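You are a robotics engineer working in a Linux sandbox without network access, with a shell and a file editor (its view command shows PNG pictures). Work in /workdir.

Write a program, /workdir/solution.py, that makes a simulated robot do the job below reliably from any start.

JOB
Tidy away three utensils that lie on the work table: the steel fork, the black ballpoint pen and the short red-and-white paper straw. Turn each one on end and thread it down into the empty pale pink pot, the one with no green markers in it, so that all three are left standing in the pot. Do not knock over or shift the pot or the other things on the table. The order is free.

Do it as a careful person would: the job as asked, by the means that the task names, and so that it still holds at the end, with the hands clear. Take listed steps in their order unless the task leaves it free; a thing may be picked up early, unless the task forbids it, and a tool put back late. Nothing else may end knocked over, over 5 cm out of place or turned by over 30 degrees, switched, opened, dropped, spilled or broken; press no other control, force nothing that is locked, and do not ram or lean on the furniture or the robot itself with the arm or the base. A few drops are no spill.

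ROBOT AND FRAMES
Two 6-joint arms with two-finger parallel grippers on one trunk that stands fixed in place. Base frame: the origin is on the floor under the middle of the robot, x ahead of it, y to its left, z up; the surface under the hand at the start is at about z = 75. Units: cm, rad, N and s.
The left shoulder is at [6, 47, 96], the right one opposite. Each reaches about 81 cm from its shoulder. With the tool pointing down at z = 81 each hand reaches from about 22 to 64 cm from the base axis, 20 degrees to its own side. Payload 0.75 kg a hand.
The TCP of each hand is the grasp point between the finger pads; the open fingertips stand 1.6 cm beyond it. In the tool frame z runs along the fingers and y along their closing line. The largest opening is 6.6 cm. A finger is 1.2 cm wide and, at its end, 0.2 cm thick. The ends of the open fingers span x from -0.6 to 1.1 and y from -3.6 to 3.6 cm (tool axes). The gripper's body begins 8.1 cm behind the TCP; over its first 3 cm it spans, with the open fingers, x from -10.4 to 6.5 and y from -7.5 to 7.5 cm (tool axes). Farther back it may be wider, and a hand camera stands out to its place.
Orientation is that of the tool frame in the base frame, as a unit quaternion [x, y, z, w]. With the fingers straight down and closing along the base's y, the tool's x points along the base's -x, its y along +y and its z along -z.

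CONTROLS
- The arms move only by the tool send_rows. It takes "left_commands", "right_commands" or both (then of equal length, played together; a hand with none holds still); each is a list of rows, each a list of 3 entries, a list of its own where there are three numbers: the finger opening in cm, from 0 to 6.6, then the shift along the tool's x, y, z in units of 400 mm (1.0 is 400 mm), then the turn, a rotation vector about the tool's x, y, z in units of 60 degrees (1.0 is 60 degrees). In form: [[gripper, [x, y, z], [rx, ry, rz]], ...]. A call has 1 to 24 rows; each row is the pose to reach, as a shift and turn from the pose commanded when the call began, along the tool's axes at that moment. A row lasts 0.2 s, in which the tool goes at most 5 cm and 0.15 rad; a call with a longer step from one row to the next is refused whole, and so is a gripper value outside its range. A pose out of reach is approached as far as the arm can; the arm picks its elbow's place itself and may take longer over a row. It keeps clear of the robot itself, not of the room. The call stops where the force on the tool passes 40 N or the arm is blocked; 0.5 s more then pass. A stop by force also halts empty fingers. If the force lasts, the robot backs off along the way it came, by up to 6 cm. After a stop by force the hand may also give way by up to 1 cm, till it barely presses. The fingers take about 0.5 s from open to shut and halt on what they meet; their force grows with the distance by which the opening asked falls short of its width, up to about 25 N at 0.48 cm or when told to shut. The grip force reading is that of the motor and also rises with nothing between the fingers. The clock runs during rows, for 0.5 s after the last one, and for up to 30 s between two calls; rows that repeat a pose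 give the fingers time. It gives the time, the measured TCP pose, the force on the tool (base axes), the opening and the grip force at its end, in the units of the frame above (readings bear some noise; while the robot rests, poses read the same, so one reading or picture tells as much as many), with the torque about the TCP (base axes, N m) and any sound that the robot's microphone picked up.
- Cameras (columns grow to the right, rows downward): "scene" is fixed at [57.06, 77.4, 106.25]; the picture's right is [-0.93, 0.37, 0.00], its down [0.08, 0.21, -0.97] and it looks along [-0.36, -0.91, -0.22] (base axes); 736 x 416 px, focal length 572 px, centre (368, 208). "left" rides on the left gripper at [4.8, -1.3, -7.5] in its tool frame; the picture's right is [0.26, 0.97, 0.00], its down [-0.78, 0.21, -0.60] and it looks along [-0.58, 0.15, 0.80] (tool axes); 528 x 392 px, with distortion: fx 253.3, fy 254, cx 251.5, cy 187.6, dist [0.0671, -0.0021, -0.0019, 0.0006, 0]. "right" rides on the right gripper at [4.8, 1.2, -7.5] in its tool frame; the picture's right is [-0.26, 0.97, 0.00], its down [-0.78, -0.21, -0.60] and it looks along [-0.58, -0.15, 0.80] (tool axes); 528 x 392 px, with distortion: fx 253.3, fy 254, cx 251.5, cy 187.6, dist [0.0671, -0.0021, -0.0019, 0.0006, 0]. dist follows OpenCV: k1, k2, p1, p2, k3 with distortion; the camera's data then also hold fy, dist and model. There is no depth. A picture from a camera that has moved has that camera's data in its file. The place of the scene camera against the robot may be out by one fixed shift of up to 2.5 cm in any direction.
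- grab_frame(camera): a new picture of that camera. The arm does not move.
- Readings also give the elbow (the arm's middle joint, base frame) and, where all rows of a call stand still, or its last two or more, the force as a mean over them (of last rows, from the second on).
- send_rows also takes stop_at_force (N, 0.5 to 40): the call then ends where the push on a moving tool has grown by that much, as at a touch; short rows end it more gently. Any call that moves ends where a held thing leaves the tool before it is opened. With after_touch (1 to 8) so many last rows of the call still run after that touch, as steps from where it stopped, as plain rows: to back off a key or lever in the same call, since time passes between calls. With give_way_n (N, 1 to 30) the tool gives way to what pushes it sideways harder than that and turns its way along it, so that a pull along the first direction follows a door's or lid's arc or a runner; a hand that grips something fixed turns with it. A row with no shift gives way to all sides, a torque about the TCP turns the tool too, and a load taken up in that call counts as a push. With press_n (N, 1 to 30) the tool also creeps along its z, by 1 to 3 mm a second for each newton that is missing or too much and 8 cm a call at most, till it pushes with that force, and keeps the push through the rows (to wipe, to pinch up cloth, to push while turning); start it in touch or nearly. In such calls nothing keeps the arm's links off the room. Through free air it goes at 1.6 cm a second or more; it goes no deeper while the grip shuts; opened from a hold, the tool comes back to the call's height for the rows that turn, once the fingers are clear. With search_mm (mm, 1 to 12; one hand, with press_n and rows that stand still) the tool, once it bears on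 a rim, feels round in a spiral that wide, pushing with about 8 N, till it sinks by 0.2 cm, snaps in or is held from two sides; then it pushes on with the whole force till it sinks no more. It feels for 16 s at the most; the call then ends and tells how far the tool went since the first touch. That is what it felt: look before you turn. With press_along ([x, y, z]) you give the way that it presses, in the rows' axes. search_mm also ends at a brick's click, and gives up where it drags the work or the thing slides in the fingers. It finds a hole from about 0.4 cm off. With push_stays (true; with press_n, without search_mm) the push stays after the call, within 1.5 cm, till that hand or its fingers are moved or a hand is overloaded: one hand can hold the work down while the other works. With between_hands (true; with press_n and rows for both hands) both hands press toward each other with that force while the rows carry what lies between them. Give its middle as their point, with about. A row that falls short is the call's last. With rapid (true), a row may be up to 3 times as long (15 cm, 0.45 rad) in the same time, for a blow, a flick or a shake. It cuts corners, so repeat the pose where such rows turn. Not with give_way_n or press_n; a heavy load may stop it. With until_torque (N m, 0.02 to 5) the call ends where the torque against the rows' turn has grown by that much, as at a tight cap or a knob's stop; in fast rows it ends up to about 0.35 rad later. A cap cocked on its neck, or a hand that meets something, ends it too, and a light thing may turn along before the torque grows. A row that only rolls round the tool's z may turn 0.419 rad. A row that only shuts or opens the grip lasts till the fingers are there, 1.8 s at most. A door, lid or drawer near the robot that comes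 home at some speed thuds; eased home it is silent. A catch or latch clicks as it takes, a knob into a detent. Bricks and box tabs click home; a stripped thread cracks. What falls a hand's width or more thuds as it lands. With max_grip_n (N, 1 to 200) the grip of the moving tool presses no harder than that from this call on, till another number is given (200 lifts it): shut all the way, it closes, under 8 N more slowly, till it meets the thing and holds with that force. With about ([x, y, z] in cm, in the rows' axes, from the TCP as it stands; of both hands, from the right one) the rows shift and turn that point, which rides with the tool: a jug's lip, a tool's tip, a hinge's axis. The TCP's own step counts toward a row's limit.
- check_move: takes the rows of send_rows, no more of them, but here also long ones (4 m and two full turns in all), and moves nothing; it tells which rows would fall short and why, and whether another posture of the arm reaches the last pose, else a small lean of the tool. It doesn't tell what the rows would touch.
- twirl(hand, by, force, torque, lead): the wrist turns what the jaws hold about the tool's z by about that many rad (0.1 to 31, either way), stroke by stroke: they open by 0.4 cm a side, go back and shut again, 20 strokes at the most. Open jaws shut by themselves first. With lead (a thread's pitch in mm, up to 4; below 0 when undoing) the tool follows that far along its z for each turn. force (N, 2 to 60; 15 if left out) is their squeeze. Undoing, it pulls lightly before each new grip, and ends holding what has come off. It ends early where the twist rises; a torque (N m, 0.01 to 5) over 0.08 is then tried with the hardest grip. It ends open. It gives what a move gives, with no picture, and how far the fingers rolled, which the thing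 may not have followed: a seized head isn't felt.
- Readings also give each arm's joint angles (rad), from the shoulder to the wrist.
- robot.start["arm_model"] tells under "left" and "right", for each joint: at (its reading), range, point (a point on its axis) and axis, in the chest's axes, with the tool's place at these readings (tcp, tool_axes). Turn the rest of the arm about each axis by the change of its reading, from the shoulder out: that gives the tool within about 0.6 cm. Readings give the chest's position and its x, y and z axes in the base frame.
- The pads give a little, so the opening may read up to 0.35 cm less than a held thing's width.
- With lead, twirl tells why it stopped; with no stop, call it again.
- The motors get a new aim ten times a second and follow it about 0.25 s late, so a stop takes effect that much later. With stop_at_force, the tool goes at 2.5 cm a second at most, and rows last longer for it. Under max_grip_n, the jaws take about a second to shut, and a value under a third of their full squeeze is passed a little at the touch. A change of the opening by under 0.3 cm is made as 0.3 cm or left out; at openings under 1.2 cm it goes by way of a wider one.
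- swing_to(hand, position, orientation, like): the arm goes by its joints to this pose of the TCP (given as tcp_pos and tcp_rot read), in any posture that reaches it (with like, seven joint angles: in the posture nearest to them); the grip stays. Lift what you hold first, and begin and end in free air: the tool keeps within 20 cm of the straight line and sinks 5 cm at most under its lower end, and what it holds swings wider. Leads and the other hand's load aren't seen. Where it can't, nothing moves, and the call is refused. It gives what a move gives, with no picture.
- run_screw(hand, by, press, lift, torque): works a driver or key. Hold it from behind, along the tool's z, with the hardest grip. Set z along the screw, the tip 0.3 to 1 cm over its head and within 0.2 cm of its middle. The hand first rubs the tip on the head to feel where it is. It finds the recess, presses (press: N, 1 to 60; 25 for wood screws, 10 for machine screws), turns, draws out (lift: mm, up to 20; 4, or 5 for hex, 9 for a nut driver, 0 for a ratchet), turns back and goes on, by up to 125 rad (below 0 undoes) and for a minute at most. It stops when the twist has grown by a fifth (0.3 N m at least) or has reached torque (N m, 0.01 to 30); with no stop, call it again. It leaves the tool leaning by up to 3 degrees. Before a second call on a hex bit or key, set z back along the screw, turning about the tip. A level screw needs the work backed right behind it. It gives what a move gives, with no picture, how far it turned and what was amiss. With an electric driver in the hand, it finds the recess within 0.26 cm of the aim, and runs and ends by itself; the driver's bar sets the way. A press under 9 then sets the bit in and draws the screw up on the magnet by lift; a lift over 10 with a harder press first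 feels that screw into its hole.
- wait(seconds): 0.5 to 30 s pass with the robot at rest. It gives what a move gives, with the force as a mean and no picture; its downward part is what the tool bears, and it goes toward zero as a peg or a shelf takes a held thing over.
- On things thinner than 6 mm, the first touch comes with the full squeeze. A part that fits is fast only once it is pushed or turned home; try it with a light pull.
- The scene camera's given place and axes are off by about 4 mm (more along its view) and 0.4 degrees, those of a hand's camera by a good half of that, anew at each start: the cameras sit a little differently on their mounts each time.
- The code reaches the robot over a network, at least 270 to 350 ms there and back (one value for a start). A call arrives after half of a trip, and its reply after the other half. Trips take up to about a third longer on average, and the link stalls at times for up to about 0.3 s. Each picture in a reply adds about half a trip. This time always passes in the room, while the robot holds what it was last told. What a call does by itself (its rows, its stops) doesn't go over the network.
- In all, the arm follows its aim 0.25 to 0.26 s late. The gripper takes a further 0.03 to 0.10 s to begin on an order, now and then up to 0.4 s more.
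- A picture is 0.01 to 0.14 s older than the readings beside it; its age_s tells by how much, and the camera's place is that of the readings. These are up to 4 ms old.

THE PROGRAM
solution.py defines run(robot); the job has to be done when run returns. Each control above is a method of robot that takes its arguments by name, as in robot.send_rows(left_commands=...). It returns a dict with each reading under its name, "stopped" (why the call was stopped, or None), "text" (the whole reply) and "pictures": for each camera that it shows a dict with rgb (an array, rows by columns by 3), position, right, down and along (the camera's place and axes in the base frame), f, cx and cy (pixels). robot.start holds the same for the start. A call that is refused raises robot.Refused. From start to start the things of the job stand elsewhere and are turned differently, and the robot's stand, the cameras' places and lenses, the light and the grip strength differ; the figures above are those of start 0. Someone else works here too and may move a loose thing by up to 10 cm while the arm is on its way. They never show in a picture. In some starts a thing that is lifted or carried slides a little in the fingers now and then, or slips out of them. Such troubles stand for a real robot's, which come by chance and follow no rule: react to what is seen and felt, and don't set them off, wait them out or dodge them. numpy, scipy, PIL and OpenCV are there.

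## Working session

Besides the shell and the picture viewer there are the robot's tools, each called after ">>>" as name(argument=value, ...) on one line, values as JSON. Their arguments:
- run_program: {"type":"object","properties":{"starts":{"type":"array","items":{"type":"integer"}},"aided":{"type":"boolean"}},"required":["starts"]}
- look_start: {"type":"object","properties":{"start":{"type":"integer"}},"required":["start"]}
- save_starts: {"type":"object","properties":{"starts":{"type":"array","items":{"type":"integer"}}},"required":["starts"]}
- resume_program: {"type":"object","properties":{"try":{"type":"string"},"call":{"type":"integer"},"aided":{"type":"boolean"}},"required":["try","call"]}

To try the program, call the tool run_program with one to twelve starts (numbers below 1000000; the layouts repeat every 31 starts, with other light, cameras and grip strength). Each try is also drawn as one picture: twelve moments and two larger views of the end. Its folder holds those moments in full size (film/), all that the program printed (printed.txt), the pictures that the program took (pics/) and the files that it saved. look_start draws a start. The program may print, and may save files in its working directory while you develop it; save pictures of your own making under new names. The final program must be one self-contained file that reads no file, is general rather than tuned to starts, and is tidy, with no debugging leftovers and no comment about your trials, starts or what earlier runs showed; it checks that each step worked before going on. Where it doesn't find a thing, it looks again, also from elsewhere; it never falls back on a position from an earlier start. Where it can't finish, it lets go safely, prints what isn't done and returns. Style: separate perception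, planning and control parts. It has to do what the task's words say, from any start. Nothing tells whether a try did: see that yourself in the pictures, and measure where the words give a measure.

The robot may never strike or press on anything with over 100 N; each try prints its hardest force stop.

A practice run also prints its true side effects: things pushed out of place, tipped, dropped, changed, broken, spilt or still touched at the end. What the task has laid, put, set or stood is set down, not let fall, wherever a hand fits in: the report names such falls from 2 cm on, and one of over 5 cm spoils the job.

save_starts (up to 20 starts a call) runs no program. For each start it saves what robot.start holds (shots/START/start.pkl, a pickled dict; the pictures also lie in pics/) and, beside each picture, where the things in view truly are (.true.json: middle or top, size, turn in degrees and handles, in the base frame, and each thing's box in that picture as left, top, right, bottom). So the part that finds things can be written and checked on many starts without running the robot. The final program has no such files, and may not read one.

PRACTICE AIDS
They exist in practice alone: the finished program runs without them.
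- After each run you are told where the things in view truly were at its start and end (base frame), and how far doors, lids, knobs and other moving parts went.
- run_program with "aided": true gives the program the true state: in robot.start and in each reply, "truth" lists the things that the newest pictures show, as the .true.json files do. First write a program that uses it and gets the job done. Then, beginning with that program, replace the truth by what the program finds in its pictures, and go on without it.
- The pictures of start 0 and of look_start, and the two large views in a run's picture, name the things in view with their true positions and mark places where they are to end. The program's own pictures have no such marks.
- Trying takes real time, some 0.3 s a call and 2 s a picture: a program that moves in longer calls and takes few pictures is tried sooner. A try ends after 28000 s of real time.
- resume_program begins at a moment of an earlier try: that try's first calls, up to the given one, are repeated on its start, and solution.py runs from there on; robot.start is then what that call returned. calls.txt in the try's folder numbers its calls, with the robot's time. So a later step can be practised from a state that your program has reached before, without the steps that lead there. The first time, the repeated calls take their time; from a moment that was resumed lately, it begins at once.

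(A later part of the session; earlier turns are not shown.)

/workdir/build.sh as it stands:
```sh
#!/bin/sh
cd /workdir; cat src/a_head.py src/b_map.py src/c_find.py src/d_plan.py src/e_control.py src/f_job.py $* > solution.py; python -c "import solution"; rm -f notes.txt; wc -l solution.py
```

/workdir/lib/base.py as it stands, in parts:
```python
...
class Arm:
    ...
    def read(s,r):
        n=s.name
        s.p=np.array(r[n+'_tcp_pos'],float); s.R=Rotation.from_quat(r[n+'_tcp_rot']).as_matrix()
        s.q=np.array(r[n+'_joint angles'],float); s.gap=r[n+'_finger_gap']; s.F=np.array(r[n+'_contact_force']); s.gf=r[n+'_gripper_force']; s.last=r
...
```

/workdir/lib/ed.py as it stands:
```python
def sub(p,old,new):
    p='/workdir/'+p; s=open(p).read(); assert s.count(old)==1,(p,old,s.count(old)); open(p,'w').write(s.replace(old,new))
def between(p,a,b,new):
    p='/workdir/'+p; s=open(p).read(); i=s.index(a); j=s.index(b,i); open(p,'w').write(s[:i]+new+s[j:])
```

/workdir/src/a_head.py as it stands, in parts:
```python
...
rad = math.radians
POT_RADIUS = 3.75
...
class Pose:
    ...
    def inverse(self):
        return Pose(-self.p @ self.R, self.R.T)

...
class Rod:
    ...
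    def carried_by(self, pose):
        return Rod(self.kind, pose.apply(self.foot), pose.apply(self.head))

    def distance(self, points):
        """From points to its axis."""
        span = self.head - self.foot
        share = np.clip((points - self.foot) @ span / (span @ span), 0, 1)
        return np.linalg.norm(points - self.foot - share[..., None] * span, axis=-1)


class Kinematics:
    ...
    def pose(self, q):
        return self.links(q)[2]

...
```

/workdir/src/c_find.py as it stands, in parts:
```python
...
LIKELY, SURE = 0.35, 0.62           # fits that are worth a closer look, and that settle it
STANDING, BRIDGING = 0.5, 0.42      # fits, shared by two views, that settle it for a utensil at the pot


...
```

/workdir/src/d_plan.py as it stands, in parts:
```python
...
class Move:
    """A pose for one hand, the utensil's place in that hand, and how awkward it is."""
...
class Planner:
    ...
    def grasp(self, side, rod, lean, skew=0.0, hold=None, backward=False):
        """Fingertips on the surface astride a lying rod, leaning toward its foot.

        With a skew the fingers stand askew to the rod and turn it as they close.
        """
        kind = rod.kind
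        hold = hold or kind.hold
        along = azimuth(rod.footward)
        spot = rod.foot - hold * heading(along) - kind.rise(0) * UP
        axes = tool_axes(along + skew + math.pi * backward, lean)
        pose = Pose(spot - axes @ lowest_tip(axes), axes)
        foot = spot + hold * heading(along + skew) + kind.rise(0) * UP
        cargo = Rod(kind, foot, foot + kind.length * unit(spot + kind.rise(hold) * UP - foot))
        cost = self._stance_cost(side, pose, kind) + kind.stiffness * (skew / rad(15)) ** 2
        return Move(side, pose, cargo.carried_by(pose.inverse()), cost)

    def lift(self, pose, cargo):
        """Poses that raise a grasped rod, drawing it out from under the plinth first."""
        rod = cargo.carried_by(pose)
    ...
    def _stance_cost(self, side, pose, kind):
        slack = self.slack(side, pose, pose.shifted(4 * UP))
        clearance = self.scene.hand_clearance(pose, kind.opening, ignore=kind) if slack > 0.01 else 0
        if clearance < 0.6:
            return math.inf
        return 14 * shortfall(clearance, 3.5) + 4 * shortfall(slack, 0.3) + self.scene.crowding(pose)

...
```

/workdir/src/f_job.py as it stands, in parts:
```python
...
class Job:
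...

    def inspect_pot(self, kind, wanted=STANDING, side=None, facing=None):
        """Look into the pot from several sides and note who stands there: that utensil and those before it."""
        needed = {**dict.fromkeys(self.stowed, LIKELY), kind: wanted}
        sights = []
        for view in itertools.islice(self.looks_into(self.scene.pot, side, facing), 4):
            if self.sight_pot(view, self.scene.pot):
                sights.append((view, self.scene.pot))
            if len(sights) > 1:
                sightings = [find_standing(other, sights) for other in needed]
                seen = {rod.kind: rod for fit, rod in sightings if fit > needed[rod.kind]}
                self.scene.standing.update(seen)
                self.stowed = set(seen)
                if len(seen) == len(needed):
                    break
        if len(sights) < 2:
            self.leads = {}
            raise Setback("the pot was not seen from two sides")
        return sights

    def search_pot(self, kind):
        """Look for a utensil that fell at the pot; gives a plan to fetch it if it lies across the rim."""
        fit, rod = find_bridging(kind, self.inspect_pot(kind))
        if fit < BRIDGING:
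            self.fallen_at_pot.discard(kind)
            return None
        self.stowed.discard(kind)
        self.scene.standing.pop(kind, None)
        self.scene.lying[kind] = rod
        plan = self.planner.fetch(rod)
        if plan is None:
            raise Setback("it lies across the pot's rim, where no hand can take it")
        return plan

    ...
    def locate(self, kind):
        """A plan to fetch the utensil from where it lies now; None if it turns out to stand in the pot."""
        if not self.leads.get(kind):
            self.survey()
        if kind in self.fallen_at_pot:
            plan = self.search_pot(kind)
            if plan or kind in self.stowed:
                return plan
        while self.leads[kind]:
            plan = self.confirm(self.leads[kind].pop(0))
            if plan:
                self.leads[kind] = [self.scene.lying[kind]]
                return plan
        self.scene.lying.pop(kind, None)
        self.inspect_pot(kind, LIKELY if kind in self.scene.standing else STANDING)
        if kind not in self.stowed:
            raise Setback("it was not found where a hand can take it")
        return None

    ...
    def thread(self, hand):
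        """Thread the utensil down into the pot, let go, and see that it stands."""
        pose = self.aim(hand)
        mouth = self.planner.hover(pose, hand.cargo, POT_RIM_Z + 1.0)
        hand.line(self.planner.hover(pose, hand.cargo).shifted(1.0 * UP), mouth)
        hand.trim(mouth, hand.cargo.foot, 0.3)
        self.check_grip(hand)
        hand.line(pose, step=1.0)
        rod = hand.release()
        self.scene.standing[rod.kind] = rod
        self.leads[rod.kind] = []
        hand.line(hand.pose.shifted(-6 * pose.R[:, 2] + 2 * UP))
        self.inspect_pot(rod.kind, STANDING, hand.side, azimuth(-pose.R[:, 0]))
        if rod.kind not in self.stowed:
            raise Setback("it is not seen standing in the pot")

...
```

```bash
cd /workdir && python lib/summ.py 025 | cut -c1-700
```

```text
== 025_start100 layout 7 | pen: laid across / fork: laid across / fork: it is not seen standing in the pot / All three stand in the pot.
   Ls0.85 Lp0.98 Lf0.8 P1. P1. Ls1.02 
    40 grasp straw left lean 30 cost 4.1 p1.11 z0.13 g0.66 t0/-1(-0.3) t56/55(-0.4) P0.91 ins44 t75/74(-0.5) P0.97 P0.96 Ss1.04 Lp0.83 
    69 grasp pen left lean 40 cost 4.6 p0.85 z-0.12 g0.75 t39/1(-0.5) t70/65(-0.1) P0.97 ins40 << 88 STOPPED lay across 8.119685411006852>> t40/-0(-0.5) P0.92 P0.92 Ss1.00 Sp0.78 Sb0.90 
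   102 grasp pen left lean 30 cost 9.3 z-0.9 g0.77 t29/0(+0.3) t60/55(-0.2) P0.98 ins44 t77/74(-0.3) P1. P0.93 Ss0.46 Sp1.00 Lf0.87 
   131 grasp fork left lean 40 cost 3.6 p0.82 z-0.25 <<145 MOVED record card [54.8, 1.4, 75.1] [54.8, 1.0, 75.0]>> g0.75 t0/5(+0.0) t64/69(-0.2) P0.95 ins35 <<150 STOPPED lay across 9.187273276654427>> t1/5(+0.0) P0.87 P0.83 Sp0.96 Ss0.65 Sf0.54 Sb0.43 
   163 grasp fork (0, -1) left lean 5 cost 32.2 z-0.91 g0.77 t6/-3(-1.8) <<180 lay [35.56 2.23 76.77]>> z-0.17 t0/-3(-0.9) Lf0.97 Lu0.97 Le0.6 Le0.57 
   198 grasp fork (0, 1) left lean 15 cost 5.6 p0.87 z-0.3 g2.46 t0/2(+0.1) t40/42(+0.0) P0.94 ins57 t71/74(-0.1) P0.96 P0.92 Sp0.99 Ss1.47 Sf0.45 P0.92 Sp1.00 Ss1.47 Sf0.46 Lf0.48 Lu0.51 Le0.59 Le0.6 P0.91 P0.96 P0.97 P0.93 Sp0.98 Ss0.96 Sf0.56
== 025_start101 layout 8 | pen: laid across / fork: laid across / fork: it was not found where a hand can take it / fork: it was not found where a hand can take it / fork: the left arm was stopped: stopped in row 1 (left hand): the force on the tool passed its limit at 40 N (the readings are from after the stop); the commanded pose is now the measured one / All three stand in the pot.
   Ls1.06 Lp0.93 Lf0.62 P0.77 P1. Ls1.07 
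    42 grasp straw right lean 35 cost 7.7 p0.91 z0.2 << 59 MOVED instruction card [58.6, 6.4, 75.2] [58.4, 6.6, 75.2]>> g0.68 t7/-1(-0.4) t61/60(-0.2) P0.95 ins39 t75/74(+0.0) P0.96 P1. Ss0.73 Lp0.91 
    77 grasp pen left lean 35 cost 2.4 p0.91 z-0.02 g0.66 t2/0(-0.5) t59/60(-0.4) P0.98 ins39 << 95 STOPPED lay across 6.370442875881659>> t2/-0(-0.6) P0.9 P0.91 Ss0.88 Sp0.99 Sb0.96 
   109 grasp pen left lean 40 cost 10.3 z-0.8 g0.72 t29/-0(-0.1) t68/65(-0.1) P0.97 ins40 t81/80(-0.2) P0.96 P0.92 Ss0.87 Sp0.81 Lf0.89 
   139 grasp fork right lean 40 cost 6.8 p0.83 z-0.17 g0.77 t1/5(-0.2) t65/70(-0.4) P0.97 ins35 <<160 STOPPED lay across 13.825490386599471>> t91/4(-1.0) P0.77 P0.82 Sp0.94 Ss0.76 Sf0.48 P0.81 Sp0.94 Ss0.76 Sf0.48 P0.81 Sp0.95 Ss0.83 Sf0.48 Sb0.30 Lf0.64 Lu0.61 Le- Le- P0.86 P0.84 Ss0.97 Sp0.99 Sf0.44 P0.82 Ss0.97 Sp0.99 Sf0.46 P0.82 Ss0.98 Sp0.99 Sf0.46 Lf0.55 Lu0.54 Le0.49 Le0.52 P0.5 P0.77 P0.77 P0.85 Sp0.88 Ss0.75 Sf0.47 P0.81 Sp0.98 Ss0.75 Sf0.47 P0.84 Sp0.98 Ss0.78 Sf0.47 <<246 send_rows STOPPED stopped in row 1 (left hand): the force on the tool passed its limit at 40 N (the readings are from after the stop); the commanded pose is now the measured one>> Lf0.57 Lu0.51 Le0.65 Le0.58 P0.
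== 025_start105 layout 12 | pen: laid across / fork: laid across / fork: it lies across the pot's rim, where no hand can take it / fork: it lies across the pot's rim, where no hand can take it / fork: it lies across the pot's rim, where no hand can take it / fork: it lies across the pot's rim, where no hand can take it / fork: it lies across the pot's rim, where no hand can take it / fork: it lies across the pot's rim, where no hand can take it / fork: it seems to have been moved / All three stand in the pot.
   Ls0.76 Lp0.99 Lf0.8 P1. P1. Ls0.96 
    40 grasp straw left lean 30 cost 4.3 p0.85 z0.13 g0.65 t3/0(-0.3) t56/54(-0.1) P0.94 ins44 t76/74(-0.1) P0.95 P0.9 Ss0.98 Lp0.98 
    68 grasp pen left lean 35 cost 2.2 p1.00 z-0.14 g0.68 t6/0(-0.4) t61/60(+0.0) P0.95 ins45 << 87 STOPPED lay across 5.996715583548499>> t1/0(-0.5) P0.86 P0.89 Ss0.88 Sp0.98 Sb0.74 
   101 grasp pen left lean 35 cost 9.6 z-1.16 g0.56 t23/0(+1.0) t62/60(+0.4) P0.98 ins45 t81/80(+0.1) P0.93 P0.87 Ss0.85 Sp0.81 Lf0.89 
   133 grasp fork right lean 35 cost 4.6 p0.82 z-0.22 <<149 MOVED record card [54.8, -8.6, 75.1] [54.8, -8.3, 75.1]>> g0.78 t1/4(-0.2) t86/65(-1.4) P0.94 ins40 <<154 STOPPED lay across 11.627553957269352>> t90/4(-2.4) P0.78 P0.88 Ss0.91 Sp0.74 Sf0.46 P0.73 Ss0.92 Sp0.85 Sf0.46 P0.83 Ss0.92 Sp0.91 Sf0.44 Sb0.43 P0.79 P0.88 Ss0.93 Sp0.74 Sf0.46 P0.74 Ss0.93 Sp0.85 Sf0.46 P0.83 Ss0.93 Sp0.90 Sf0.46 Sb0.43 P0.79 P0.89 Ss0.90 Sp0.73 Sf0.46 P0.75 Ss0.90 Sp0.86 Sf0.46 P0.82 Ss0.90 Sp0.86 Sf0.47 Sb0.43 P0.79 P0.88 Ss0.92 Sp0.73 Sf0.46 P0.75 Ss0.92 Sp0.86 Sf0.46 P0.83 Ss0.92 Sp0.90 Sf0.46 Sb0.45 P0.78 P0.89 Ss0.93 Sp0.72 Sf0.45 P0.74 Ss0.93 Sp0.85 Sf0.45 P0.83 Ss0.93 Sp0.89 Sf0.45 Sb0.47 P0.79 P0.88 
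   254 grasp fork (0, 1) left lean 5 cost 17.5 p0.15 Lf0.71 Lu0.7 Le0.73 Le0.72 Lf0.75 Lu0.77 Le0.6 Le0.61 
   263 grasp fork (0, 1) left lean -20 cost 22.8 z-0.04 <<274 MOVED fork [35.5, 3.1, 76.1] [34.3, 6.3, 76.1] 23.0 3.0>> <<274 MOVED pen pot [32.2, 5.8, 79.4] [30.6, 10.3, 79.4]>> g0.06 t90/-0(-2.0) <<276 lay [32.62 26.87 76.6 ]>> z0.05 t90/-0(-0.8) Lf- Lu- Le0.83 Le0.84 Lf0.39 Lu0.44 Le0.72 Le0.85 
   297 grasp fork (-1, 0) left lean 40 cost 5.8 p0.90 z-0.05 g0.06 t91/3(-1.3) t86/67(-0.3) P0.92 t86/67(-0.3) P0.96 ins38 t85/80(-0.2) P0.96 P0.85 Ss0.76 Sp0.74 Sf0.50
== 025_start106 layout 13 | pen: laid across / fork: the left arm was stopped: stopped in row 6 (left hand): the held thing left the tool; the commanded pose is now the measured one / fork: it seems to have been moved / fork: the right arm was stopped: stopped in row 5 (right hand): the held thing left the tool; the commanded pose is now the measured one / All three stand in the pot.
   Ls0.92 Lp1. Lf0.74 P1. P0.99 Ls1.07 
    40 grasp straw left lean 40 cost 2.6 p1.07 z-0.09 g0.66 t0/-1(-0.3) t65/65(-0.4) P0.96 ins40 t80/80(-0.4) P0.98 P0.97 Ss1.02 Lp1. 
    73 grasp pen left lean 35 cost 2.4 p0.91 z-0.21 g0.66 t3/0(-0.3) t64/60(-0.6) P0.98 ins45 << 95 STOPPED lay across 6.778874782476855>> t3/0(-0.9) P0.9 P0.91 Ss1.03 Sp0.64 Sb0.78 
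   107 grasp pen left lean 35 cost 9.9 z-1.02 g0.7 t30/0(+0.6) t64/60(-0.4) P0.98 ins39 t76/74(-0.5) P0.99 P0.95 Ss0.93 Sp0.92 Lf0.89 
   137 grasp fork left lean 40 cost 7.3 p0.68 z-0.22 <<152 MOVED record card [54.8, 1.4, 75.1] [54.8, 1.0, 75.0]>> g0.74 t0/5(+0.0) <<155 send_rows STOPPED stopped in row 6 (left hand): the held thing left the tool; the commanded pose is now the measured one>> t0/6(-11.8) Lf0.88 Lu0.86 Le0.47 Le0.47 
   161 grasp fork left lean 40 cost 6.8 <<162 MOVED fork [45.1, -4.0, 75.7] [39.6, -4.7, 75.7] -6.0 -6.0>> <<163 MOVED fork [39.6, -4.7, 75.7] [35.9, -5.1, 75.7] -6.0 -6.0>> p0.19 Lf0.6 Lu0.61 Le0.53 Le0.44 Lf0.98 Lu0.98 Le0.55 Le0.62 
   173 grasp fork right lean 5 cost 14.0 p1.00 z-0.24 g0.94 t0/5(+0.1) <<190 lay [ 38.45 -10.39 76.77]>> <<191 send_rows STOPPED stopped in row 5 (right hand): the held thing left the tool; the commanded pose is now the measured one>> t0/5(-6.2) Lf0.95 Lu0.94 Le0.46 Le0.51 
   199 grasp fork left lean 25 cost 9.7 p0.80 z-0.23 g0.78 t0/6(+0.2) t49/55(-0.1) P0.94 ins50 t75/80(-0.2) P0.96 P0.92 Ss1.09 Sp0.95 Sf0.53
```

```bash
cd /workdir && cat > /tmp/ed4.py <<'E'
exec(open('/workdir/lib/ed.py').read())
sub('src/c_find.py','''STANDING, BRIDGING = 0.5, 0.42      # fits, shared by two views, that settle it for a utensil at the pot
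''','''BACKED, PROVEN = 0.42, 0.5          # fits, shared by two views of the pot, that bear out a guess or need none
''')
p='src/f_job.py'
sub(p,'wanted=STANDING','wanted=PROVEN')
sub(p,'fit < BRIDGING','fit < BACKED')
sub(p,'else STANDING)','else PROVEN)')
sub(p,'rod.kind, STANDING,','rod.kind, BACKED,')
sub('src/d_plan.py','''        cost = self._stance_cost(side, pose, kind) + kind.stiffness * (skew / rad(15)) ** 2
''','''        cost = self._stance_cost(side, pose, kind) + kind.stiffness * (skew / rad(15)) ** 2
        pot = np.r_[self.scene.pot[:2], rod.foot[2]]
        if skew and cargo.distance(pot) < min(rod.distance(pot), POT_RADIUS + 2):      # it would be swung into the pot
            cost = math.inf
''')
E
python /tmp/ed4.py; grep -n "STANDING\|BRIDGING" src/*.py; awk 'length>120{print FILENAME": "FNR}' src/*.py; ./build.sh exp/dev.py; mkdir -p keep/v3; cp src/*.py keep/v3/; python -c "print([(s,s%31) for s in range(107,140)])"
```

```text
1862 solution.py
[(107, 14), (108, 15), (109, 16), (110, 17), (111, 18), (112, 19), (113, 20), (114, 21), (115, 22), (116, 23), (117, 24), (118, 25), (119, 26), (120, 27), (121, 28), (122, 29), (123, 30), (124, 0), (125, 1), (126, 2), (127, 3), (128, 4), (129, 5), (130, 6), (131, 7), (132, 8), (133, 9), (134, 10), (135, 11), (136, 12), (137, 13), (138, 14), (139, 15)]
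```

```bash
cd /workdir && cat > /tmp/ed4.py <<'E'
exec(open('/workdir/lib/ed.py').read())
between('src/d_plan.py','''        cost = self._stance_cost(side, pose, kind) + kind.stiffness''','''        return Move(side, pose, cargo.carried_by(pose.inverse()), cost)''','''        pot = np.r_[self.scene.pot[:2], rod.foot[2]]
        shove = max(0, min(rod.distance(pot), POT_RADIUS + 2) - cargo.distance(pot))    # as it swings toward the pot
        cost = self._stance_cost(side, pose, kind) + kind.stiffness * ((skew / rad(15)) ** 2 + 4 * shove)
''')
E
python /tmp/ed4.py; awk 'length>120{print FILENAME": "FNR}' src/*.py; ./build.sh exp/dev.py; cp src/*.py keep/v3/
```

```text
1861 solution.py
```

>>> run_program(starts=[107,108,109,110,111,112,113,123,127,134], aided=true)

```text
start 107: the program ran to its end; ended at 281 s after 133 calls; force stops 0; side effects: none; picture: runs/026_start107/film.png
truly, at the start (base frame, cm): fork middle [50.1, -3.5, 75.8], turned 0.0 degrees; pot top [27.3, 12.4, 75.7], turned -4.0 degrees; ballpoint pen middle [39.2, 30.3, 75.4], turned 55.0 degrees; paper straw middle [64.6, 17.4, 75.6], turned 125.0 degrees; pen pot middle [27.3, 12.4, 79.4], turned -4.0 degrees; record card middle [59.8, 1.4, 75.1], turned -88.0 degrees; used glove middle [59.1, 29.8, 76.4]; ink pad middle [56.0, 57.5, 75.8], turned -90.0 degrees; scent menu middle [62.0, 29.7, 75.1], turned -88.0 degrees; metal sheet middle [63.3, 22.4, 75.0], turned -89.0 degrees; jigger middle [72.3, -0.3, 79.3], turned -90.0 degrees; instruction card middle [63.5, 16.3, 75.2], turned -90.0 degrees; spray button middle [72.5, -24.4, 85.4], slid to -0.0 (shut 0.0, open 0.4); rubber stamp middle [49.5, 68.5, 78.9], turned -90.0 degrees; scent menu middle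 [64.0, 17.0, 75.1], turned -91.0 degrees; spray head middle [72.5, -24.4, 80.1], turned -50.0 degrees
truly, at the end (base frame, cm): fork middle [28.2, 14.8, 82.9], turned -118.0 degrees; pot top [27.3, 12.4, 75.7], turned -4.0 degrees; ballpoint pen middle [29.2, 13.4, 82.5], turned 167.0 degrees; paper straw middle [28.7, 12.0, 80.5], turned -15.0 degrees
truly, parts that move: spray button slides from 0 (shut) to 4 (open) mm: -0 at the start, -0 to -0 on the way, -0 at the end; dial turns from 0 (shut) to 355 (open) degrees: 0 at the start, 0 to 0 on the way, 0 at the end
All three stand in the pot.

start 108: the program ran to its end; ended at 289 s after 140 calls; force stops 0; side effects: none; picture: runs/026_start108/film.png
truly, at the start (base frame, cm): fork middle [45.1, -3.5, 75.8], turned 0.0 degrees; pot top [34.4, 18.9, 75.7], turned 14.0 degrees; ballpoint pen middle [35.3, 33.9, 75.4], turned -128.0 degrees; paper straw middle [58.9, 17.6, 75.6], turned -137.0 degrees; pen pot middle [34.4, 18.9, 79.4], turned 14.0 degrees; record card middle [54.8, 1.4, 75.1], turned -88.0 degrees; used glove middle [54.1, 29.8, 76.4]; ink pad middle [51.0, 57.5, 75.8], turned -90.0 degrees; scent menu middle [57.0, 29.7, 75.1], turned -88.0 degrees; rubber stamp middle [44.5, 68.5, 78.9], turned -90.0 degrees; jigger middle [67.3, -0.3, 79.3], turned -90.0 degrees; instruction card middle [58.5, 16.3, 75.2], turned -90.0 degrees; scent menu middle [59.0, 17.0, 75.1], turned -91.0 degrees; metal sheet middle [58.3, 22.4, 75.0], turned -89.0 degrees; spray button middle [67.5, -24.4, 85.4], slid to -0.0 (shut 0.0, open 0.4); spray head middle [67.5, -24.4, 80.1], turned -50.0 degrees
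truly, at the end (base frame, cm): fork middle [36.2, 17.8, 83.3], turned 154.0 degrees; pot top [34.4, 18.9, 75.7], turned 14.0 degrees; ballpoint pen middle [36.2, 18.4, 82.4], turned -179.0 degrees; paper straw middle [34.6, 17.6, 80.2], turned 1.0 degrees; pen pot middle [34.4, 18.9, 79.4], turned 14.0 degrees; metal sheet middle [57.9, -58.8, 75.1], turned -93.0 degrees; used glove middle [54.2, 29.7, 76.4]
truly, parts that move: spray button slides from 0 (shut) to 4 (open) mm: -0 at the start, -0 to -0 on the way, -0 at the end; dial turns from 0 (shut) to 355 (open) degrees: 0 at the start, 0 to 0 on the way, 0 at the end
All three stand in the pot.

start 109: the program ran to its end; ended at 273 s after 134 calls; force stops 0; side effects: none; picture: runs/026_start109/film.png
truly, at the start (base frame, cm): fork middle [50.1, -8.5, 75.8], turned 0.0 degrees; pot top [42.5, 2.7, 75.7], turned -28.0 degrees; ballpoint pen middle [34.3, 32.1, 75.4], turned -65.0 degrees; paper straw middle [65.0, 11.4, 75.6], turned -22.0 degrees; pen pot middle [42.5, 2.7, 79.4], turned -28.0 degrees; record card middle [59.8, -3.6, 75.1], turned -88.0 degrees; used glove middle [59.1, 24.8, 76.4]; scent menu middle [62.0, 24.7, 75.1], turned -88.0 degrees; metal sheet middle [63.3, 17.4, 75.0], turned -89.0 degrees; instruction card middle [63.5, 11.3, 75.2], turned -90.0 degrees; scent menu middle [64.0, 12.0, 75.1], turned -91.0 degrees; jigger middle [72.3, -5.3, 79.3], turned -90.0 degrees
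truly, at the end (base frame, cm): fork middle [44.6, 4.2, 82.9], turned -149.0 degrees; pot top [42.5, 2.7, 75.7], turned -28.0 degrees; ballpoint pen middle [44.5, 2.1, 82.5], turned -157.0 degrees; paper straw middle [44.0, 3.1, 80.6], turned -167.0 degrees; ink pad middle [56.0, 52.5, 75.8], turned -90.0 degrees
truly, parts that move: dial turns from 0 (shut) to 355 (open) degrees: 0 at the start, 0 to 0 on the way, 0 at the end; spray button slides from 0 (shut) to 4 (open) mm: -0 at the start, -0 to -0 on the way, -0 at the end
All three stand in the pot.

start 110: the program ran to its end; ended at 436 s after 223 calls; force stops 1, the hardest at 40 N; side effects: none; picture: runs/026_start110/film.png
truly, at the start (base frame, cm): fork middle [25.9, -37.9, 75.8], turned -45.0 degrees; pot top [35.5, -20.9, 75.7], turned -166.0 degrees; ballpoint pen middle [33.9, -3.5, 75.4], turned -107.0 degrees; paper straw middle [44.4, -33.8, 75.6], turned -32.0 degrees; pen pot middle [35.5, -20.9, 79.4], turned -166.0 degrees; record card middle [36.2, -41.3, 75.1], turned -133.0 degrees; jigger middle [43.9, -51.3, 79.3], turned -135.0 degrees; spray button middle [26.9, -68.5, 85.4], slid to -0.0 (shut 0.0, open 0.4); instruction card middle [49.3, -33.3, 75.2], turned -135.0 degrees; used glove middle [55.8, -20.7, 76.4]; scent menu middle [50.2, -33.3, 75.1], turned -136.0 degrees; spray head middle [26.9, -68.5, 80.1], turned -95.0 degrees; wipe sachet middle [40.7, -59.5, 75.1], turned 127.0 degrees; scent strip middle [54.7, -41.8, 75.2], turned 50.0 degrees; crumpled tissue middle [48.6, -56.1, 76.3]; metal sheet middle [53.5, -29.0, 75.0], turned -134.0 degrees
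truly, at the end (base frame, cm): fork middle [38.1, -20.5, 83.0], turned 175.0 degrees; pot top [35.5, -20.9, 75.7], turned -166.0 degrees; ballpoint pen middle [36.9, -22.1, 82.4], turned -13.0 degrees; paper straw middle [36.4, -21.3, 80.3], turned -6.0 degrees; spray button middle [26.9, -68.5, 85.4], slid to -0.0 (shut 0.0, open 0.4); spray head middle [26.9, -68.5, 80.1], turned -95.0 degrees; jigger middle [43.9, -51.3, 79.3], turned -135.0 degrees; record card middle [36.2, -41.3, 75.1], turned -133.0 degrees; spray bottle middle [26.9, -68.5, 79.0], turned -95.0 degrees; wipe sachet middle [40.7, -59.5, 75.1], turned 127.0 degrees; crumpled tissue middle [48.6, -56.1, 76.3]; scent strip middle [47.4, -66.2, 77.0], turned 158.0 degrees; scent strip middle [46.8, -69.3, 78.1], turned -166.0 degrees; pen pot middle [35.5, -20.9, 79.4], turned -166.0 degrees; dish with the vanilla bean strip middle [50.0, -66.0, 76.5], turned -135.0 degrees; scent strip middle [54.7, -41.7, 75.2], turned 50.0 degrees
truly, parts that move: spray button slides from 0 (shut) to 4 (open) mm: -0 at the start, -0 to -0 on the way, -0 at the end
fork: the right arm was stopped: stopped in row 1 (right hand): the force on the tool passed its limit at 40 N (the readings are from after the stop); the commanded pose is now the measured one
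fork: the right arm was stopped: stopped in row 7 (right hand): the held thing left the tool; the commanded pose is now the measured one
All three stand in the pot.

start 111: the program ran to its end; ended at 315 s after 158 calls; force stops 0; side effects: none; picture: runs/026_start111/film.png
truly, at the start (base frame, cm): fork middle [45.1, -13.5, 75.8], turned 0.0 degrees; pot top [30.6, 11.5, 75.7], turned 89.0 degrees; ballpoint pen middle [37.6, 16.5, 75.4], turned -89.0 degrees; paper straw middle [59.2, 4.2, 75.6], turned -45.0 degrees; pen pot middle [30.6, 11.5, 79.4], turned 89.0 degrees; record card middle [54.8, -8.6, 75.1], turned -88.0 degrees; used glove middle [54.1, 19.8, 76.4]; instruction card middle [58.5, 6.3, 75.2], turned -90.0 degrees; scent menu middle [59.0, 7.0, 75.1], turned -91.0 degrees; jigger middle [67.3, -10.3, 79.3], turned -90.0 degrees; scent menu middle [57.0, 19.7, 75.1], turned -88.0 degrees; metal sheet middle [58.3, 12.4, 75.0], turned -89.0 degrees; spray button middle [67.5, -34.4, 85.4], slid to -0.0 (shut 0.0, open 0.4); scent strip middle [68.2, 4.1, 75.2], turned 95.0 degrees; spray head middle [67.5, -34.4, 80.1], turned -50.0 degrees
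truly, at the end (base frame, cm): fork middle [31.9, 13.7, 83.0], turned -132.0 degrees; pot top [30.6, 11.5, 75.7], turned 89.0 degrees; ballpoint pen middle [32.5, 12.1, 82.5], turned 173.0 degrees; paper straw middle [32.0, 10.9, 80.5], turned 175.0 degrees
truly, parts that move: spray button slides from 0 (shut) to 4 (open) mm: -0 at the start, -0 to -0 on the way, -0 at the end; dial turns from 0 (shut) to 355 (open) degrees: 0 at the start, 0 to 0 on the way, 0 at the end; kitchen scale tare button slides from 0 (shut) to 2 (open) mm: -0 at the start, -0 to -0 on the way, -0 at the end
fork: the right arm was stopped: stopped in row 7 (right hand): the held thing left the tool; the commanded pose is now the measured one
All three stand in the pot.

start 112: the program ran to its end; ended at 298 s after 138 calls; force stops 0; side effects: none; picture: runs/026_start112/film.png
truly, at the start (base frame, cm): fork middle [45.1, -8.5, 75.8], turned 0.0 degrees; pot top [26.1, 7.6, 75.7], turned 51.0 degrees; ballpoint pen middle [27.6, 26.3, 75.4], turned 144.0 degrees; paper straw middle [58.7, 12.1, 75.6], turned 177.0 degrees; pen pot middle [26.1, 7.6, 79.4], turned 51.0 degrees; used glove middle [54.1, 24.8, 76.4]; scent menu middle [57.0, 24.7, 75.1], turned -88.0 degrees; metal sheet middle [58.3, 17.4, 75.0], turned -89.0 degrees; instruction card middle [58.5, 11.3, 75.2], turned -90.0 degrees; scent menu middle [59.0, 12.0, 75.1], turned -91.0 degrees; record card middle [54.8, -3.6, 75.1], turned -88.0 degrees; ink pad middle [51.0, 52.5, 75.8], turned -90.0 degrees; mixing glass middle [74.1, 24.6, 83.2], turned -90.0 degrees; scent strip middle [68.2, 9.1, 75.2], turned 95.0 degrees
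truly, at the end (base frame, cm): fork middle [26.8, 10.1, 82.9], turned -113.0 degrees; pot top [26.1, 7.6, 75.7], turned 51.0 degrees; ballpoint pen middle [28.0, 7.7, 82.4], turned 148.0 degrees; paper straw middle [27.2, 6.7, 80.5], turned -20.0 degrees
truly, parts that move: dial turns from 0 (shut) to 355 (open) degrees: 0 at the start, 0 to 0 on the way, 0 at the end; spray button slides from 0 (shut) to 4 (open) mm: -0 at the start, -0 to -0 on the way, -0 at the end
All three stand in the pot.

start 113: the program ran to its end; ended at 338 s after 166 calls; force stops 0; side effects: none; picture: runs/026_start113/film.png
truly, at the start (base frame, cm): fork middle [50.1, -3.5, 75.8], turned 0.0 degrees; pot top [44.6, 11.9, 75.7], turned -7.0 degrees; ballpoint pen middle [27.8, 27.7, 75.4], turned 172.0 degrees; paper straw middle [59.9, 14.6, 75.6], turned 170.0 degrees; pen pot middle [44.6, 11.9, 79.4], turned -7.0 degrees; used glove middle [59.1, 29.8, 76.4]; scent menu middle [62.0, 29.7, 75.1], turned -88.0 degrees; metal sheet middle [63.3, 22.4, 75.0], turned -89.0 degrees; record card middle [59.8, 1.4, 75.1], turned -88.0 degrees; instruction card middle [63.5, 16.3, 75.2], turned -90.0 degrees; scent menu middle [64.0, 17.0, 75.1], turned -91.0 degrees; ink pad middle [56.0, 57.5, 75.8], turned -90.0 degrees; mixing glass middle [79.1, 29.6, 83.2], turned -90.0 degrees; jigger middle [72.3, -0.3, 79.3], turned -90.0 degrees; scent strip middle [73.2, 14.1, 75.2], turned 95.0 degrees
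truly, at the end (base frame, cm): fork middle [46.8, 10.2, 83.1], turned 157.0 degrees; pot top [44.6, 11.9, 75.7], turned -7.0 degrees; ballpoint pen middle [44.5, 9.9, 82.5], turned 124.0 degrees; paper straw middle [45.7, 11.5, 80.4], turned 8.0 degrees; rubber stamp middle [49.5, 68.5, 78.9], turned -90.0 degrees; ink pad middle [56.0, 57.5, 75.8], turned -90.0 degrees; dial middle [52.0, 77.5, 79.8], turned to 0.0 degrees (shut 0.0, open 355.0)
truly, parts that move: dial turns from 0 (shut) to 355 (open) degrees: 0 at the start, 0 to 0 on the way, 0 at the end; spray button slides from 0 (shut) to 4 (open) mm: -0 at the start, -0 to -0 on the way, -0 at the end
All three stand in the pot.

start 123: the program ran to its end; ended at 367 s after 172 calls; force stops 0; side effects: none; picture: runs/026_start123/film.png
truly, at the start (base frame, cm): fork middle [33.0, -30.8, 75.8], turned -45.0 degrees; pot top [37.3, -3.3, 75.7], turned -19.0 degrees; ballpoint pen middle [47.6, 8.9, 75.4], turned 178.0 degrees; paper straw middle [57.1, -29.1, 75.6], turned -137.0 degrees; pen pot middle [37.3, -3.3, 79.4], turned -19.0 degrees; jigger middle [50.9, -44.2, 79.3], turned -135.0 degrees; record card middle [43.3, -34.2, 75.1], turned -133.0 degrees; instruction card middle [56.4, -26.3, 75.2], turned -135.0 degrees; scent menu middle [57.3, -26.2, 75.1], turned -136.0 degrees; scent strip middle [61.7, -34.7, 75.2], turned 50.0 degrees; crumpled tissue middle [55.7, -49.0, 76.3]; metal sheet middle [60.6, -21.9, 75.0], turned -134.0 degrees; wick middle [70.1, -38.9, 81.8], turned -135.0 degrees; scent strip middle [64.3, -38.5, 75.0], turned 53.0 degrees; wipe sachet middle [47.8, -52.5, 75.1], turned 127.0 degrees; spray button middle [34.0, -61.4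, 85.4], slid to -0.0 (shut 0.0, open 0.4)
truly, at the end (base frame, cm): fork middle [39.9, -2.8, 82.9], turned -168.0 degrees; pot top [37.3, -3.3, 75.7], turned -19.0 degrees; ballpoint pen middle [35.8, -4.8, 82.6], turned -93.0 degrees; paper straw middle [37.8, -4.4, 80.2], turned 16.0 degrees; spray button middle [34.0, -61.4, 85.4], slid to -0.0 (shut 0.0, open 0.4); spray head middle [34.0, -61.4, 80.1], turned -95.0 degrees; spray bottle middle [34.0, -61.4, 79.0], turned -95.0 degrees; jigger middle [50.9, -44.2, 79.3], turned -135.0 degrees; wipe sachet middle [47.8, -52.5, 75.1], turned 127.0 degrees; scent strip middle [23.6, -73.0, 78.3], turned -165.0 degrees; record card middle [43.4, -34.1, 75.1], turned -133.0 degrees; dish with the black cherry strip middle [28.8, -72.7, 76.5], turned -135.0 degrees; scent strip middle [25.4, -75.2, 77.9], turned -145.0 degrees; scent strip middle [26.2, -76.4, 78.0], turned -142.0 degrees; crumpled tissue middle [55.7, -49.0, 76.3]; scent strip middle [29.1, -75.3, 75.5], turned -157.0 degrees
truly, parts that move: spray button slides from 0 (shut) to 4 (open) mm: -0 at the start, -0 to -0 on the way, -0 at the end
All three stand in the pot.

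start 127: the program ran to its end; ended at 457 s after 212 calls; force stops 0; side effects: none; picture: runs/026_start127/film.png
truly, at the start (base frame, cm): fork middle [45.1, -3.5, 75.8], turned 0.0 degrees; pot top [37.9, 4.2, 75.7], turned 90.0 degrees; ballpoint pen middle [30.1, 43.4, 75.4], turned 7.0 degrees; paper straw middle [54.0, 15.9, 75.6], turned -150.0 degrees; pen pot middle [37.9, 4.2, 79.4], turned 90.0 degrees; used glove middle [54.1, 29.8, 76.4]; scent menu middle [57.0, 29.7, 75.1], turned -88.0 degrees; record card middle [54.8, 1.4, 75.1], turned -88.0 degrees; metal sheet middle [58.3, 22.4, 75.0], turned -89.0 degrees; instruction card middle [58.5, 16.3, 75.2], turned -90.0 degrees; scent menu middle [59.0, 17.0, 75.1], turned -91.0 degrees; ink pad middle [51.0, 57.5, 75.8], turned -90.0 degrees
truly, at the end (base frame, cm): fork middle [39.7, 3.4, 83.4], turned 145.0 degrees; pot top [37.9, 4.2, 75.7], turned 90.0 degrees; ballpoint pen middle [39.1, 3.1, 82.2], turned -27.0 degrees; paper straw middle [38.6, 4.4, 80.3], turned -13.0 degrees; rubber stamp middle [44.5, 68.5, 78.9], turned -90.0 degrees; ink pad middle [51.0, 57.5, 75.8], turned -90.0 degrees; metal sheet middle [57.9, -58.8, 75.1], turned -93.0 degrees
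truly, parts that move: dial turns from 0 (shut) to 355 (open) degrees: 0 at the start, 0 to 0 on the way, 0 at the end; spray button slides from 0 (shut) to 4 (open) mm: -0 at the start, -0 to -0 on the way, -0 at the end
fork: it seems to have been moved
All three stand in the pot.

start 134: the program ran to its end; ended at 431 s after 215 calls; force stops 0; side effects: none; picture: runs/026_start134/film.png
truly, at the start (base frame, cm): fork middle [25.9, -37.9, 75.8], turned -45.0 degrees; pot top [22.8, -23.3, 75.7], turned -6.0 degrees; ballpoint pen middle [39.2, 5.1, 75.4], turned 17.0 degrees; paper straw middle [50.9, -35.2, 75.6], turned -107.0 degrees; record card middle [36.2, -41.3, 75.1], turned -133.0 degrees; jigger middle [43.9, -51.3, 79.3], turned -135.0 degrees; pen pot middle [22.8, -23.3, 79.4], turned -6.0 degrees; instruction card middle [49.3, -33.3, 75.2], turned -135.0 degrees; scent menu middle [50.2, -33.3, 75.1], turned -136.0 degrees; scent strip middle [54.7, -41.8, 75.2], turned 50.0 degrees; metal sheet middle [53.5, -29.0, 75.0], turned -134.0 degrees; used glove middle [55.8, -20.7, 76.4]; crumpled tissue middle [48.6, -56.1, 76.3]; wipe sachet middle [40.7, -59.5, 75.1], turned 127.0 degrees; scent strip middle [57.2, -45.6, 75.0], turned 53.0 degrees; wick middle [63.0, -45.9, 81.8], turned -135.0 degrees
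truly, at the end (base frame, cm): fork middle [25.4, -23.4, 82.9], turned -176.0 degrees; pot top [22.8, -23.3, 75.7], turned -6.0 degrees; ballpoint pen middle [21.6, -25.3, 82.7], turned 107.0 degrees; paper straw middle [23.3, -24.5, 80.2], turned -168.0 degrees; spray button middle [26.9, -68.5, 85.4], slid to -0.0 (shut 0.0, open 0.4); spray head middle [26.9, -68.5, 80.1], turned -95.0 degrees; jigger middle [43.9, -51.3, 79.3], turned -135.0 degrees; record card middle [36.2, -41.3, 75.1], turned -133.0 degrees; spray bottle middle [26.9, -68.5, 79.0], turned -95.0 degrees; wipe sachet middle [40.7, -59.5, 75.1], turned 127.0 degrees; crumpled tissue middle [48.6, -56.1, 76.3]; pen pot middle [22.8, -23.3, 79.4], turned -6.0 degrees; scent strip middle [47.4, -66.2, 77.0], turned 158.0 degrees; scent strip middle [46.8, -69.3, 78.1], turned -166.0 degrees; dish with the vanilla bean strip middle [50.0, -66.0, 76.5], turned -135.0 degrees; instruction card middle [49.4, -33.3, 75.2], turned -135.0 degrees
truly, parts that move: spray button slides from 0 (shut) to 4 (open) mm: -0 at the start, -0 to -0 on the way, -0 at the end
fork: it seems to have been moved
All three stand in the pot.
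```

```bash
cd /workdir && python lib/summ.py 026 | cut -c1-420
```

```text
== 026_start107 layout 14 | All three stand in the pot.
   Ls0.9 Lp0.98 Lf0.82 P1. P1. Ls1.05 
    40 grasp straw left lean 35 cost 4.6 p1.10 z0.3 g0.65 t0/-1(-0.7) t61/60(-0.5) P1. ins39 t75/74(-0.4) P0.98 P0.97 Ss1.01 Lp1. 
    70 grasp pen left lean 40 cost 1.2 p0.85 z0.02 g0.65 t0/0(-0.4) t65/65(-0.3) P0.98 ins40 t80/80(-0.2) P0.94 P0.92 Ss0.95 Sp0.99 Lf0.9 
   100 grasp fork right lean 35 cost 6.5 p0.87 z-0.33 <<116 MOVED record card [59.8, 1.4, 75.1] [59.8, 1.9, 75.1]>> g0.76 t0/5(+0.1) t60/65(-0.1) P0.94 ins40 t76/80(-0.1) P0.94 P0.91 Ss1.10 Sp0.98 Sf0.54
== 026_start108 layout 15 | All three stand in the pot.
   Ls0.95 Lp0.73 Lf0.78 P0.93 P1. Ls1.08 
    40 grasp straw left lean 30 cost 5.0 p1.10 z0.18 g0.65 t41/-0(-0.7) t65/55(-0.6) P0.95 ins44 t78/74(-0.3) P0.98 P0.96 Ss1.12 Lp1. Lp0.98 
    77 grasp pen left lean 35 cost 1.6 p0.98 z-0.26 g0.68 t1/1(-0.2) t60/60(-0.3) P0.98 ins45 t80/80(-0.2) P0.96 P0.95 Ss1.08 Sp1.00 Lf0.89 
   108 grasp fork left lean 40 cost 5.7 p0.78 z-0.19 g0.78 t0/5(-0.1) t65/70(-0.3) P0.96 ins35 t72/80(-0.2) P0.94 P0.89 Ss0.43 Sp0.94 Sf0.64
== 026_start109 layout 16 | All three stand in the pot.
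   Ls0.87 Lp0.92 Lf0.81 P0.96 P0.94 Ls1.01 
    40 grasp straw left lean 35 cost 4.5 p0.83 z0.17 g0.66 t1/-2(-0.5) t63/60(-0.3) P1. ins39 t77/74(-0.2) P0.97 P0.91 Ss0.83 Lp0.99 
    72 grasp pen left lean 35 cost 1.6 p1.00 z-0.04 g0.66 t2/-1(-0.7) t60/60(-0.4) P1. ins39 t74/74(-0.3) P0.93 P0.93 Ss1.06 Sp1.00 Lf0.85 
   103 grasp fork right lean 35 cost 16.8 p0.87 z-0.21 <<119 MOVED record card [59.8, -3.6, 75.1] [59.7, -3.2, 75.1]>> g0.77 t1/4(-0.2) t54/65(+0.0) P0.93 ins40 t86/80(-0.5) P0.93 P0.97 Ss0.84 Sp0.83 Sf0.53
== 026_start110 layout 17 | fork: the right arm was stopped: stopped in row 1 (right hand): the force on the tool passed its limit at 40 N (the readings are from after the stop); the commanded pose is now the measured one / fork: the right arm was stopped: stopped in row 7 (right hand): the held thing left the tool; the commanded pose is now the measured one / All three stand in the pot.
   Ls0.97 Lp1. Lf0.91 P1. P1. Ls1.05 
    39 grasp straw right lean 30 cost 4.6 p1.08 z-0.29 g0.68 t1/-0(+0.0) t57/55(-0.3) P0.83 ins44 t77/74(-0.4) P0.97 P0.97 Ss0.97 Lp1. 
    72 grasp pen right lean 25 cost 3.2 p1.00 z-0.43 g0.68 t1/0(-0.1) t49/50(-0.1) P0.81 ins49 t73/74(+0.0) P0.92 P0.9 Ss1.02 Sp0.83 Lf0.84 
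   103 grasp fork right lean -20 cost 19.0 p0.81 z-0.27 <<116 send_rows STOPPED stopped in row 1 (right hand): the force on the tool passed its limit at 40 N (the readings are from after the stop); the commanded pose is now the measured one>> <<118 lay [ 26.26 -38.05 76.6 ]>> z-0.31 t0/5(+0.0) Lf0.8 Lu0.83 Le0.59 Le0.65 
   135 grasp fork (0, 1) right lean -10 cost 23.4 p0.82 z-0.44 g0.88 t1/-0(+0.1) <<152 lay [43.72 -6.03 76.68]>> z-0.29 t0/1(+0.2) Lf0.99 Lu0.99 Le0.67 Le0.67 
   169 grasp fork (0, 1) right lean 25 cost 6.8 p0.83 z-0.31 g2.46 <<185 send_rows STOPPED stopped in row 7 (right hand): the held thing left the tool; the commanded pose is now the measured one>> t0/3(-2.7) Lf0.99 Lu0.99 Le0.65 Le0.68 
   191 grasp fork right lean 35 cost 6.3 p0.96 z-0.28 g0.79 t0/6(+0.1) t86/64(-0.7) P0.87 ins40 t84/80(-0.3) P0.94 P0.91 Sp0.88 Ss1.23 Sf0.70
== 026_start111 layout 18 | fork: the right arm was stopped: stopped in row 7 (right hand): the held thing left the tool; the commanded pose is now the measured one / All three stand in the pot.
   Ls0.8 Lp0.97 Lf0.73 P0.99 P1. Ls0.99 
    40 grasp straw left lean 35 cost 4.4 p0.87 z0.01 g0.68 t9/-1(-0.4) t63/60(+0.1) P0.94 ins39 t77/74(+0.2) P0.97 P0.95 Ss0.86 Lp0.91 
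    70 grasp pen left lean 40 cost 0.8 p0.97 z-0.11 g0.66 t2/-0(-0.5) t65/65(+0.0) P1. ins40 t80/80(+0.2) P0.93 P0.91 Ss0.87 Sp0.97 Lf0.85 
   101 grasp fork right lean 35 cost 7.5 p0.81 z-0.17 g0.79 <<120 MOVED fork [45.2, -13.1, 75.8] [48.9, -12.6, 75.8] 0.0 1.0>> <<120 send_rows STOPPED stopped in row 7 (right hand): the held thing left the tool; the commanded pose is now the measured one>> t0/4(-3.6) Lf0.77 Lu0.75 Le0.68 Le0.71 Lf0.76 Lu0.75 Le0.57 Le0.68 
   128 grasp fork right lean 35 cost 7.6 p0.77 z0.02 g0.75 t0/4(-0.4) t61/65(-0.7) P0.96 ins40 t74/80(-0.7) P0.91 P0.9 Sp0.96 Ss0.90 Sf0.55
== 026_start112 layout 19 | All three stand in the pot.
   Ls0.95 Lp0.99 Lf0.64 P0.89 P1. Ls1.09 
    40 grasp straw left lean 35 cost 3.8 p1.11 z0.06 g0.68 t0/-1(-0.5) t61/60(-0.4) P0.84 ins39 t75/74(-0.3) P0.98 P0.94 Ss1.03 Lp1. 
    73 grasp pen left lean 40 cost 5.6 p0.93 z-0.25 g0.78 t33/0(-0.4) t69/65(-0.3) P0.91 ins40 t82/80(-0.2) P0.94 P0.9 Ss0.96 Sp0.99 Lf0.89 
   105 grasp fork right lean 35 cost 5.8 p0.83 z-0.31 <<122 MOVED record card [54.8, -3.6, 75.1] [54.8, -3.0, 75.1]>> g0.78 t0/5(+0.1) t60/64(-0.3) P0.95 ins40 t75/80(-0.1) P0.95 P0.93 Ss1.09 Sp0.95 Sf0.86
== 026_start113 layout 20 | All three stand in the pot.
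   Ls0.8 Lp0.98 Lf0.71 P0.91 P0.9 Ls1.04 
    40 grasp straw left lean 20 cost 14.3 p1.00 z0.16 g0.67 t1/-1(-0.5) << 53 lay [44.25 30.96 76.89]>> z0.05 t0/-0(-0.4) Ls0.82 
    70 grasp straw left lean 35 cost 0.4 p0.89 z-0.09 g0.7 t1/-1(-0.5) t60/60(-0.2) P0.94 ins39 t75/74(-0.1) P0.97 P0.92 Ss1.00 Lp0.95 
   102 grasp pen left lean 35 cost 4.6 p0.92 z-0.09 g0.67 t2/0(-0.4) t60/60(-0.3) P0.92 ins45 t80/80(-0.2) P0.97 P0.97 Ss0.89 Sp1.00 Lf0.89 
   134 grasp fork left lean 40 cost 7.1 p0.80 z-0.07 g0.74 t6/5(-0.4) t65/70(-0.4) P0.95 ins35 t76/80(-0.3) P0.91 P0.9 Sp1.00 Ss0.84 Sf0.60
== 026_start123 layout 30 | All three stand in the pot.
   Ls0.94 Lp1. Lf0.9 P1. P1. Ls1.06 
    39 grasp straw right lean -0 cost 14.6 p1.00 z-0.12 << 53 MOVED instruction card [56.6, -26.2, 75.2] [57.3, -26.8, 75.2]>> << 53 MOVED used glove [63.0, -13.6, 76.4] [63.7, -14.0, 76.4]>> g0.64 t0/-0(-0.1) << 55 lay [ 42.6 -17.98 76.7 ]>> z-0.2 t0/-0(-0.2) Ls0.89 
    71 grasp straw right lean 35 cost 0.6 p0.90 z-0.07 g0.7 t3/-1(-0.4) t61/60(-0.3) P0.97 ins39 t75/74(-0.1) P0.98 P1. Ss1.08 Lp1. 
   109 grasp pen left lean 35 cost 6.3 p0.95 z0.19 g0.66 t4/-1(-0.9) t62/60(-0.3) P0.9 ins45 t81/80(+0.0) P0.99 P0.99 Ss1.20 Sp0.99 Lf0.88 
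   141 grasp fork right lean 35 cost 6.4 p0.86 z-0.11 g0.75 t1/5(-0.1) t60/64(-0.2) P0.92 ins40 t76/80(+0.0) P0.96 P0.95 Sp0.96 Ss1.04 Sf0.60
== 026_start127 layout 3 | fork: it seems to have been moved / All three stand in the pot.
   Ls0.77 Lp0.98 Lf0.8 P1. P0.99 Ls1.03 
    40 grasp straw left lean 25 cost 4.9 p1.08 z0.07 g0.66 t0/-0(-0.3) t51/50(-0.4) P0.83 ins49 t75/74(-0.2) P0.98 P0.94 Ss0.88 Lp1. 
    66 grasp pen left lean 25 cost 4.3 p1.00 z-0.09 g0.66 t1/1(-0.5) t50/50(-0.2) P0.86 ins49 t74/74(+0.1) P0.98 P0.91 Ss0.61 Sp0.87 Lf0.81 
    96 grasp fork right lean 10 cost 20.9 p0.71 z-0.24 g1.12 t1/4(-0.2) <<110 lay [ 36.68 -13.89 76.82]>> z-0.18 t0/5(-0.1) Lf0.99 Lu0.98 Le0.47 Le0.47 
   127 grasp fork left lean 40 cost 5.7 <<128 MOVED fork [33.2, -11.5, 75.7] [40.3, -8.3, 75.7] -28.0 -28.0>> p0.01 Lf0.88 Lu0.71 Le0.48 Le0.49 Lf0.86 Lu0.85 Le0.63 Le0.6 
   138 grasp fork right lean 20 cost 14.0 p0.77 z-0.27 g0.76 t0/4(-0.2) <<153 lay [ 32.54 -12.83 76.89]>> z-0.16 t0/5(-0.1) Lf0.97 Lu0.94 Le0.5 Le0.49 
   170 grasp fork left lean 30 cost 6.1 p0.85 z-0.15 g0.82 t0/5(-0.2) t56/60(-0.2) P0.98 ins45 t76/80(+0.0) P0.92 P0.86 Ss0.84 Sp0.33 Sf0.64 P0.93 Ss0.84 Sp0.33 Sf0.69 P0.93 Ss0.92 Sp0.38 Sf0.70
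== 026_start134 layout 10 | fork: it seems to have been moved / All three stand in the pot.
   Ls0.99 Lp0.99 Lf0.91 P1. P1. Ls1.06 
    40 grasp straw right lean 35 cost 5.1 p0.85 z-0.11 g0.67 t1/-0(-0.2) t61/60(+0.1) P1. ins39 t75/74(+0.0) P1. P1. Ss1.03 Lp1. 
    72 grasp pen right lean 25 cost 8.9 p0.97 z-0.3 g0.67 t1/0(-0.2) t51/50(-0.5) P0.97 ins49 t75/74(-0.2) P1. P0.94 Ss0.98 Sp0.96 Lf0.9 
   105 grasp fork right lean -10 cost 17.8 p0.89 z-0.39 g0.89 t1/4(+0.0) <<122 lay [ 35.34 -15.06 76.68]>> z-0.34 t0/5(+0.1) Lf0.98 Lu0.98 Le0.67 Le0.63 
   140 grasp fork (0, 1) right lean 15 cost 11.2 <<141 MOVED fork [33.8, -13.8, 75.7] [29.7, -18.8, 75.7] -45.0 -45.0>> p0.01 Lf0.92 Lu0.86 Le0.68 Le0.71 Lf0.89 Lu0.89 Le0.65 Le0.61 
   151 grasp fork right lean 30 cost 17.9 p0.74 z-0.25 g1.16 t1/4(-0.3) <<167 lay [ 37.48 -11.99 76.91]>> z-0.16 t0/5(+0.0) Lf0.98 Lu0.97 Le0.63 Le0.61 
   184 grasp fork right lean 35 cost 6.2 p0.98 z-0.21 g0.74 t0/5(+0.1) t59/65(+0.0) P0.94 ins40 t75/80(-0.1) P0.97 P0.95 Sp0.73 Ss1.01 Sf0.76
```

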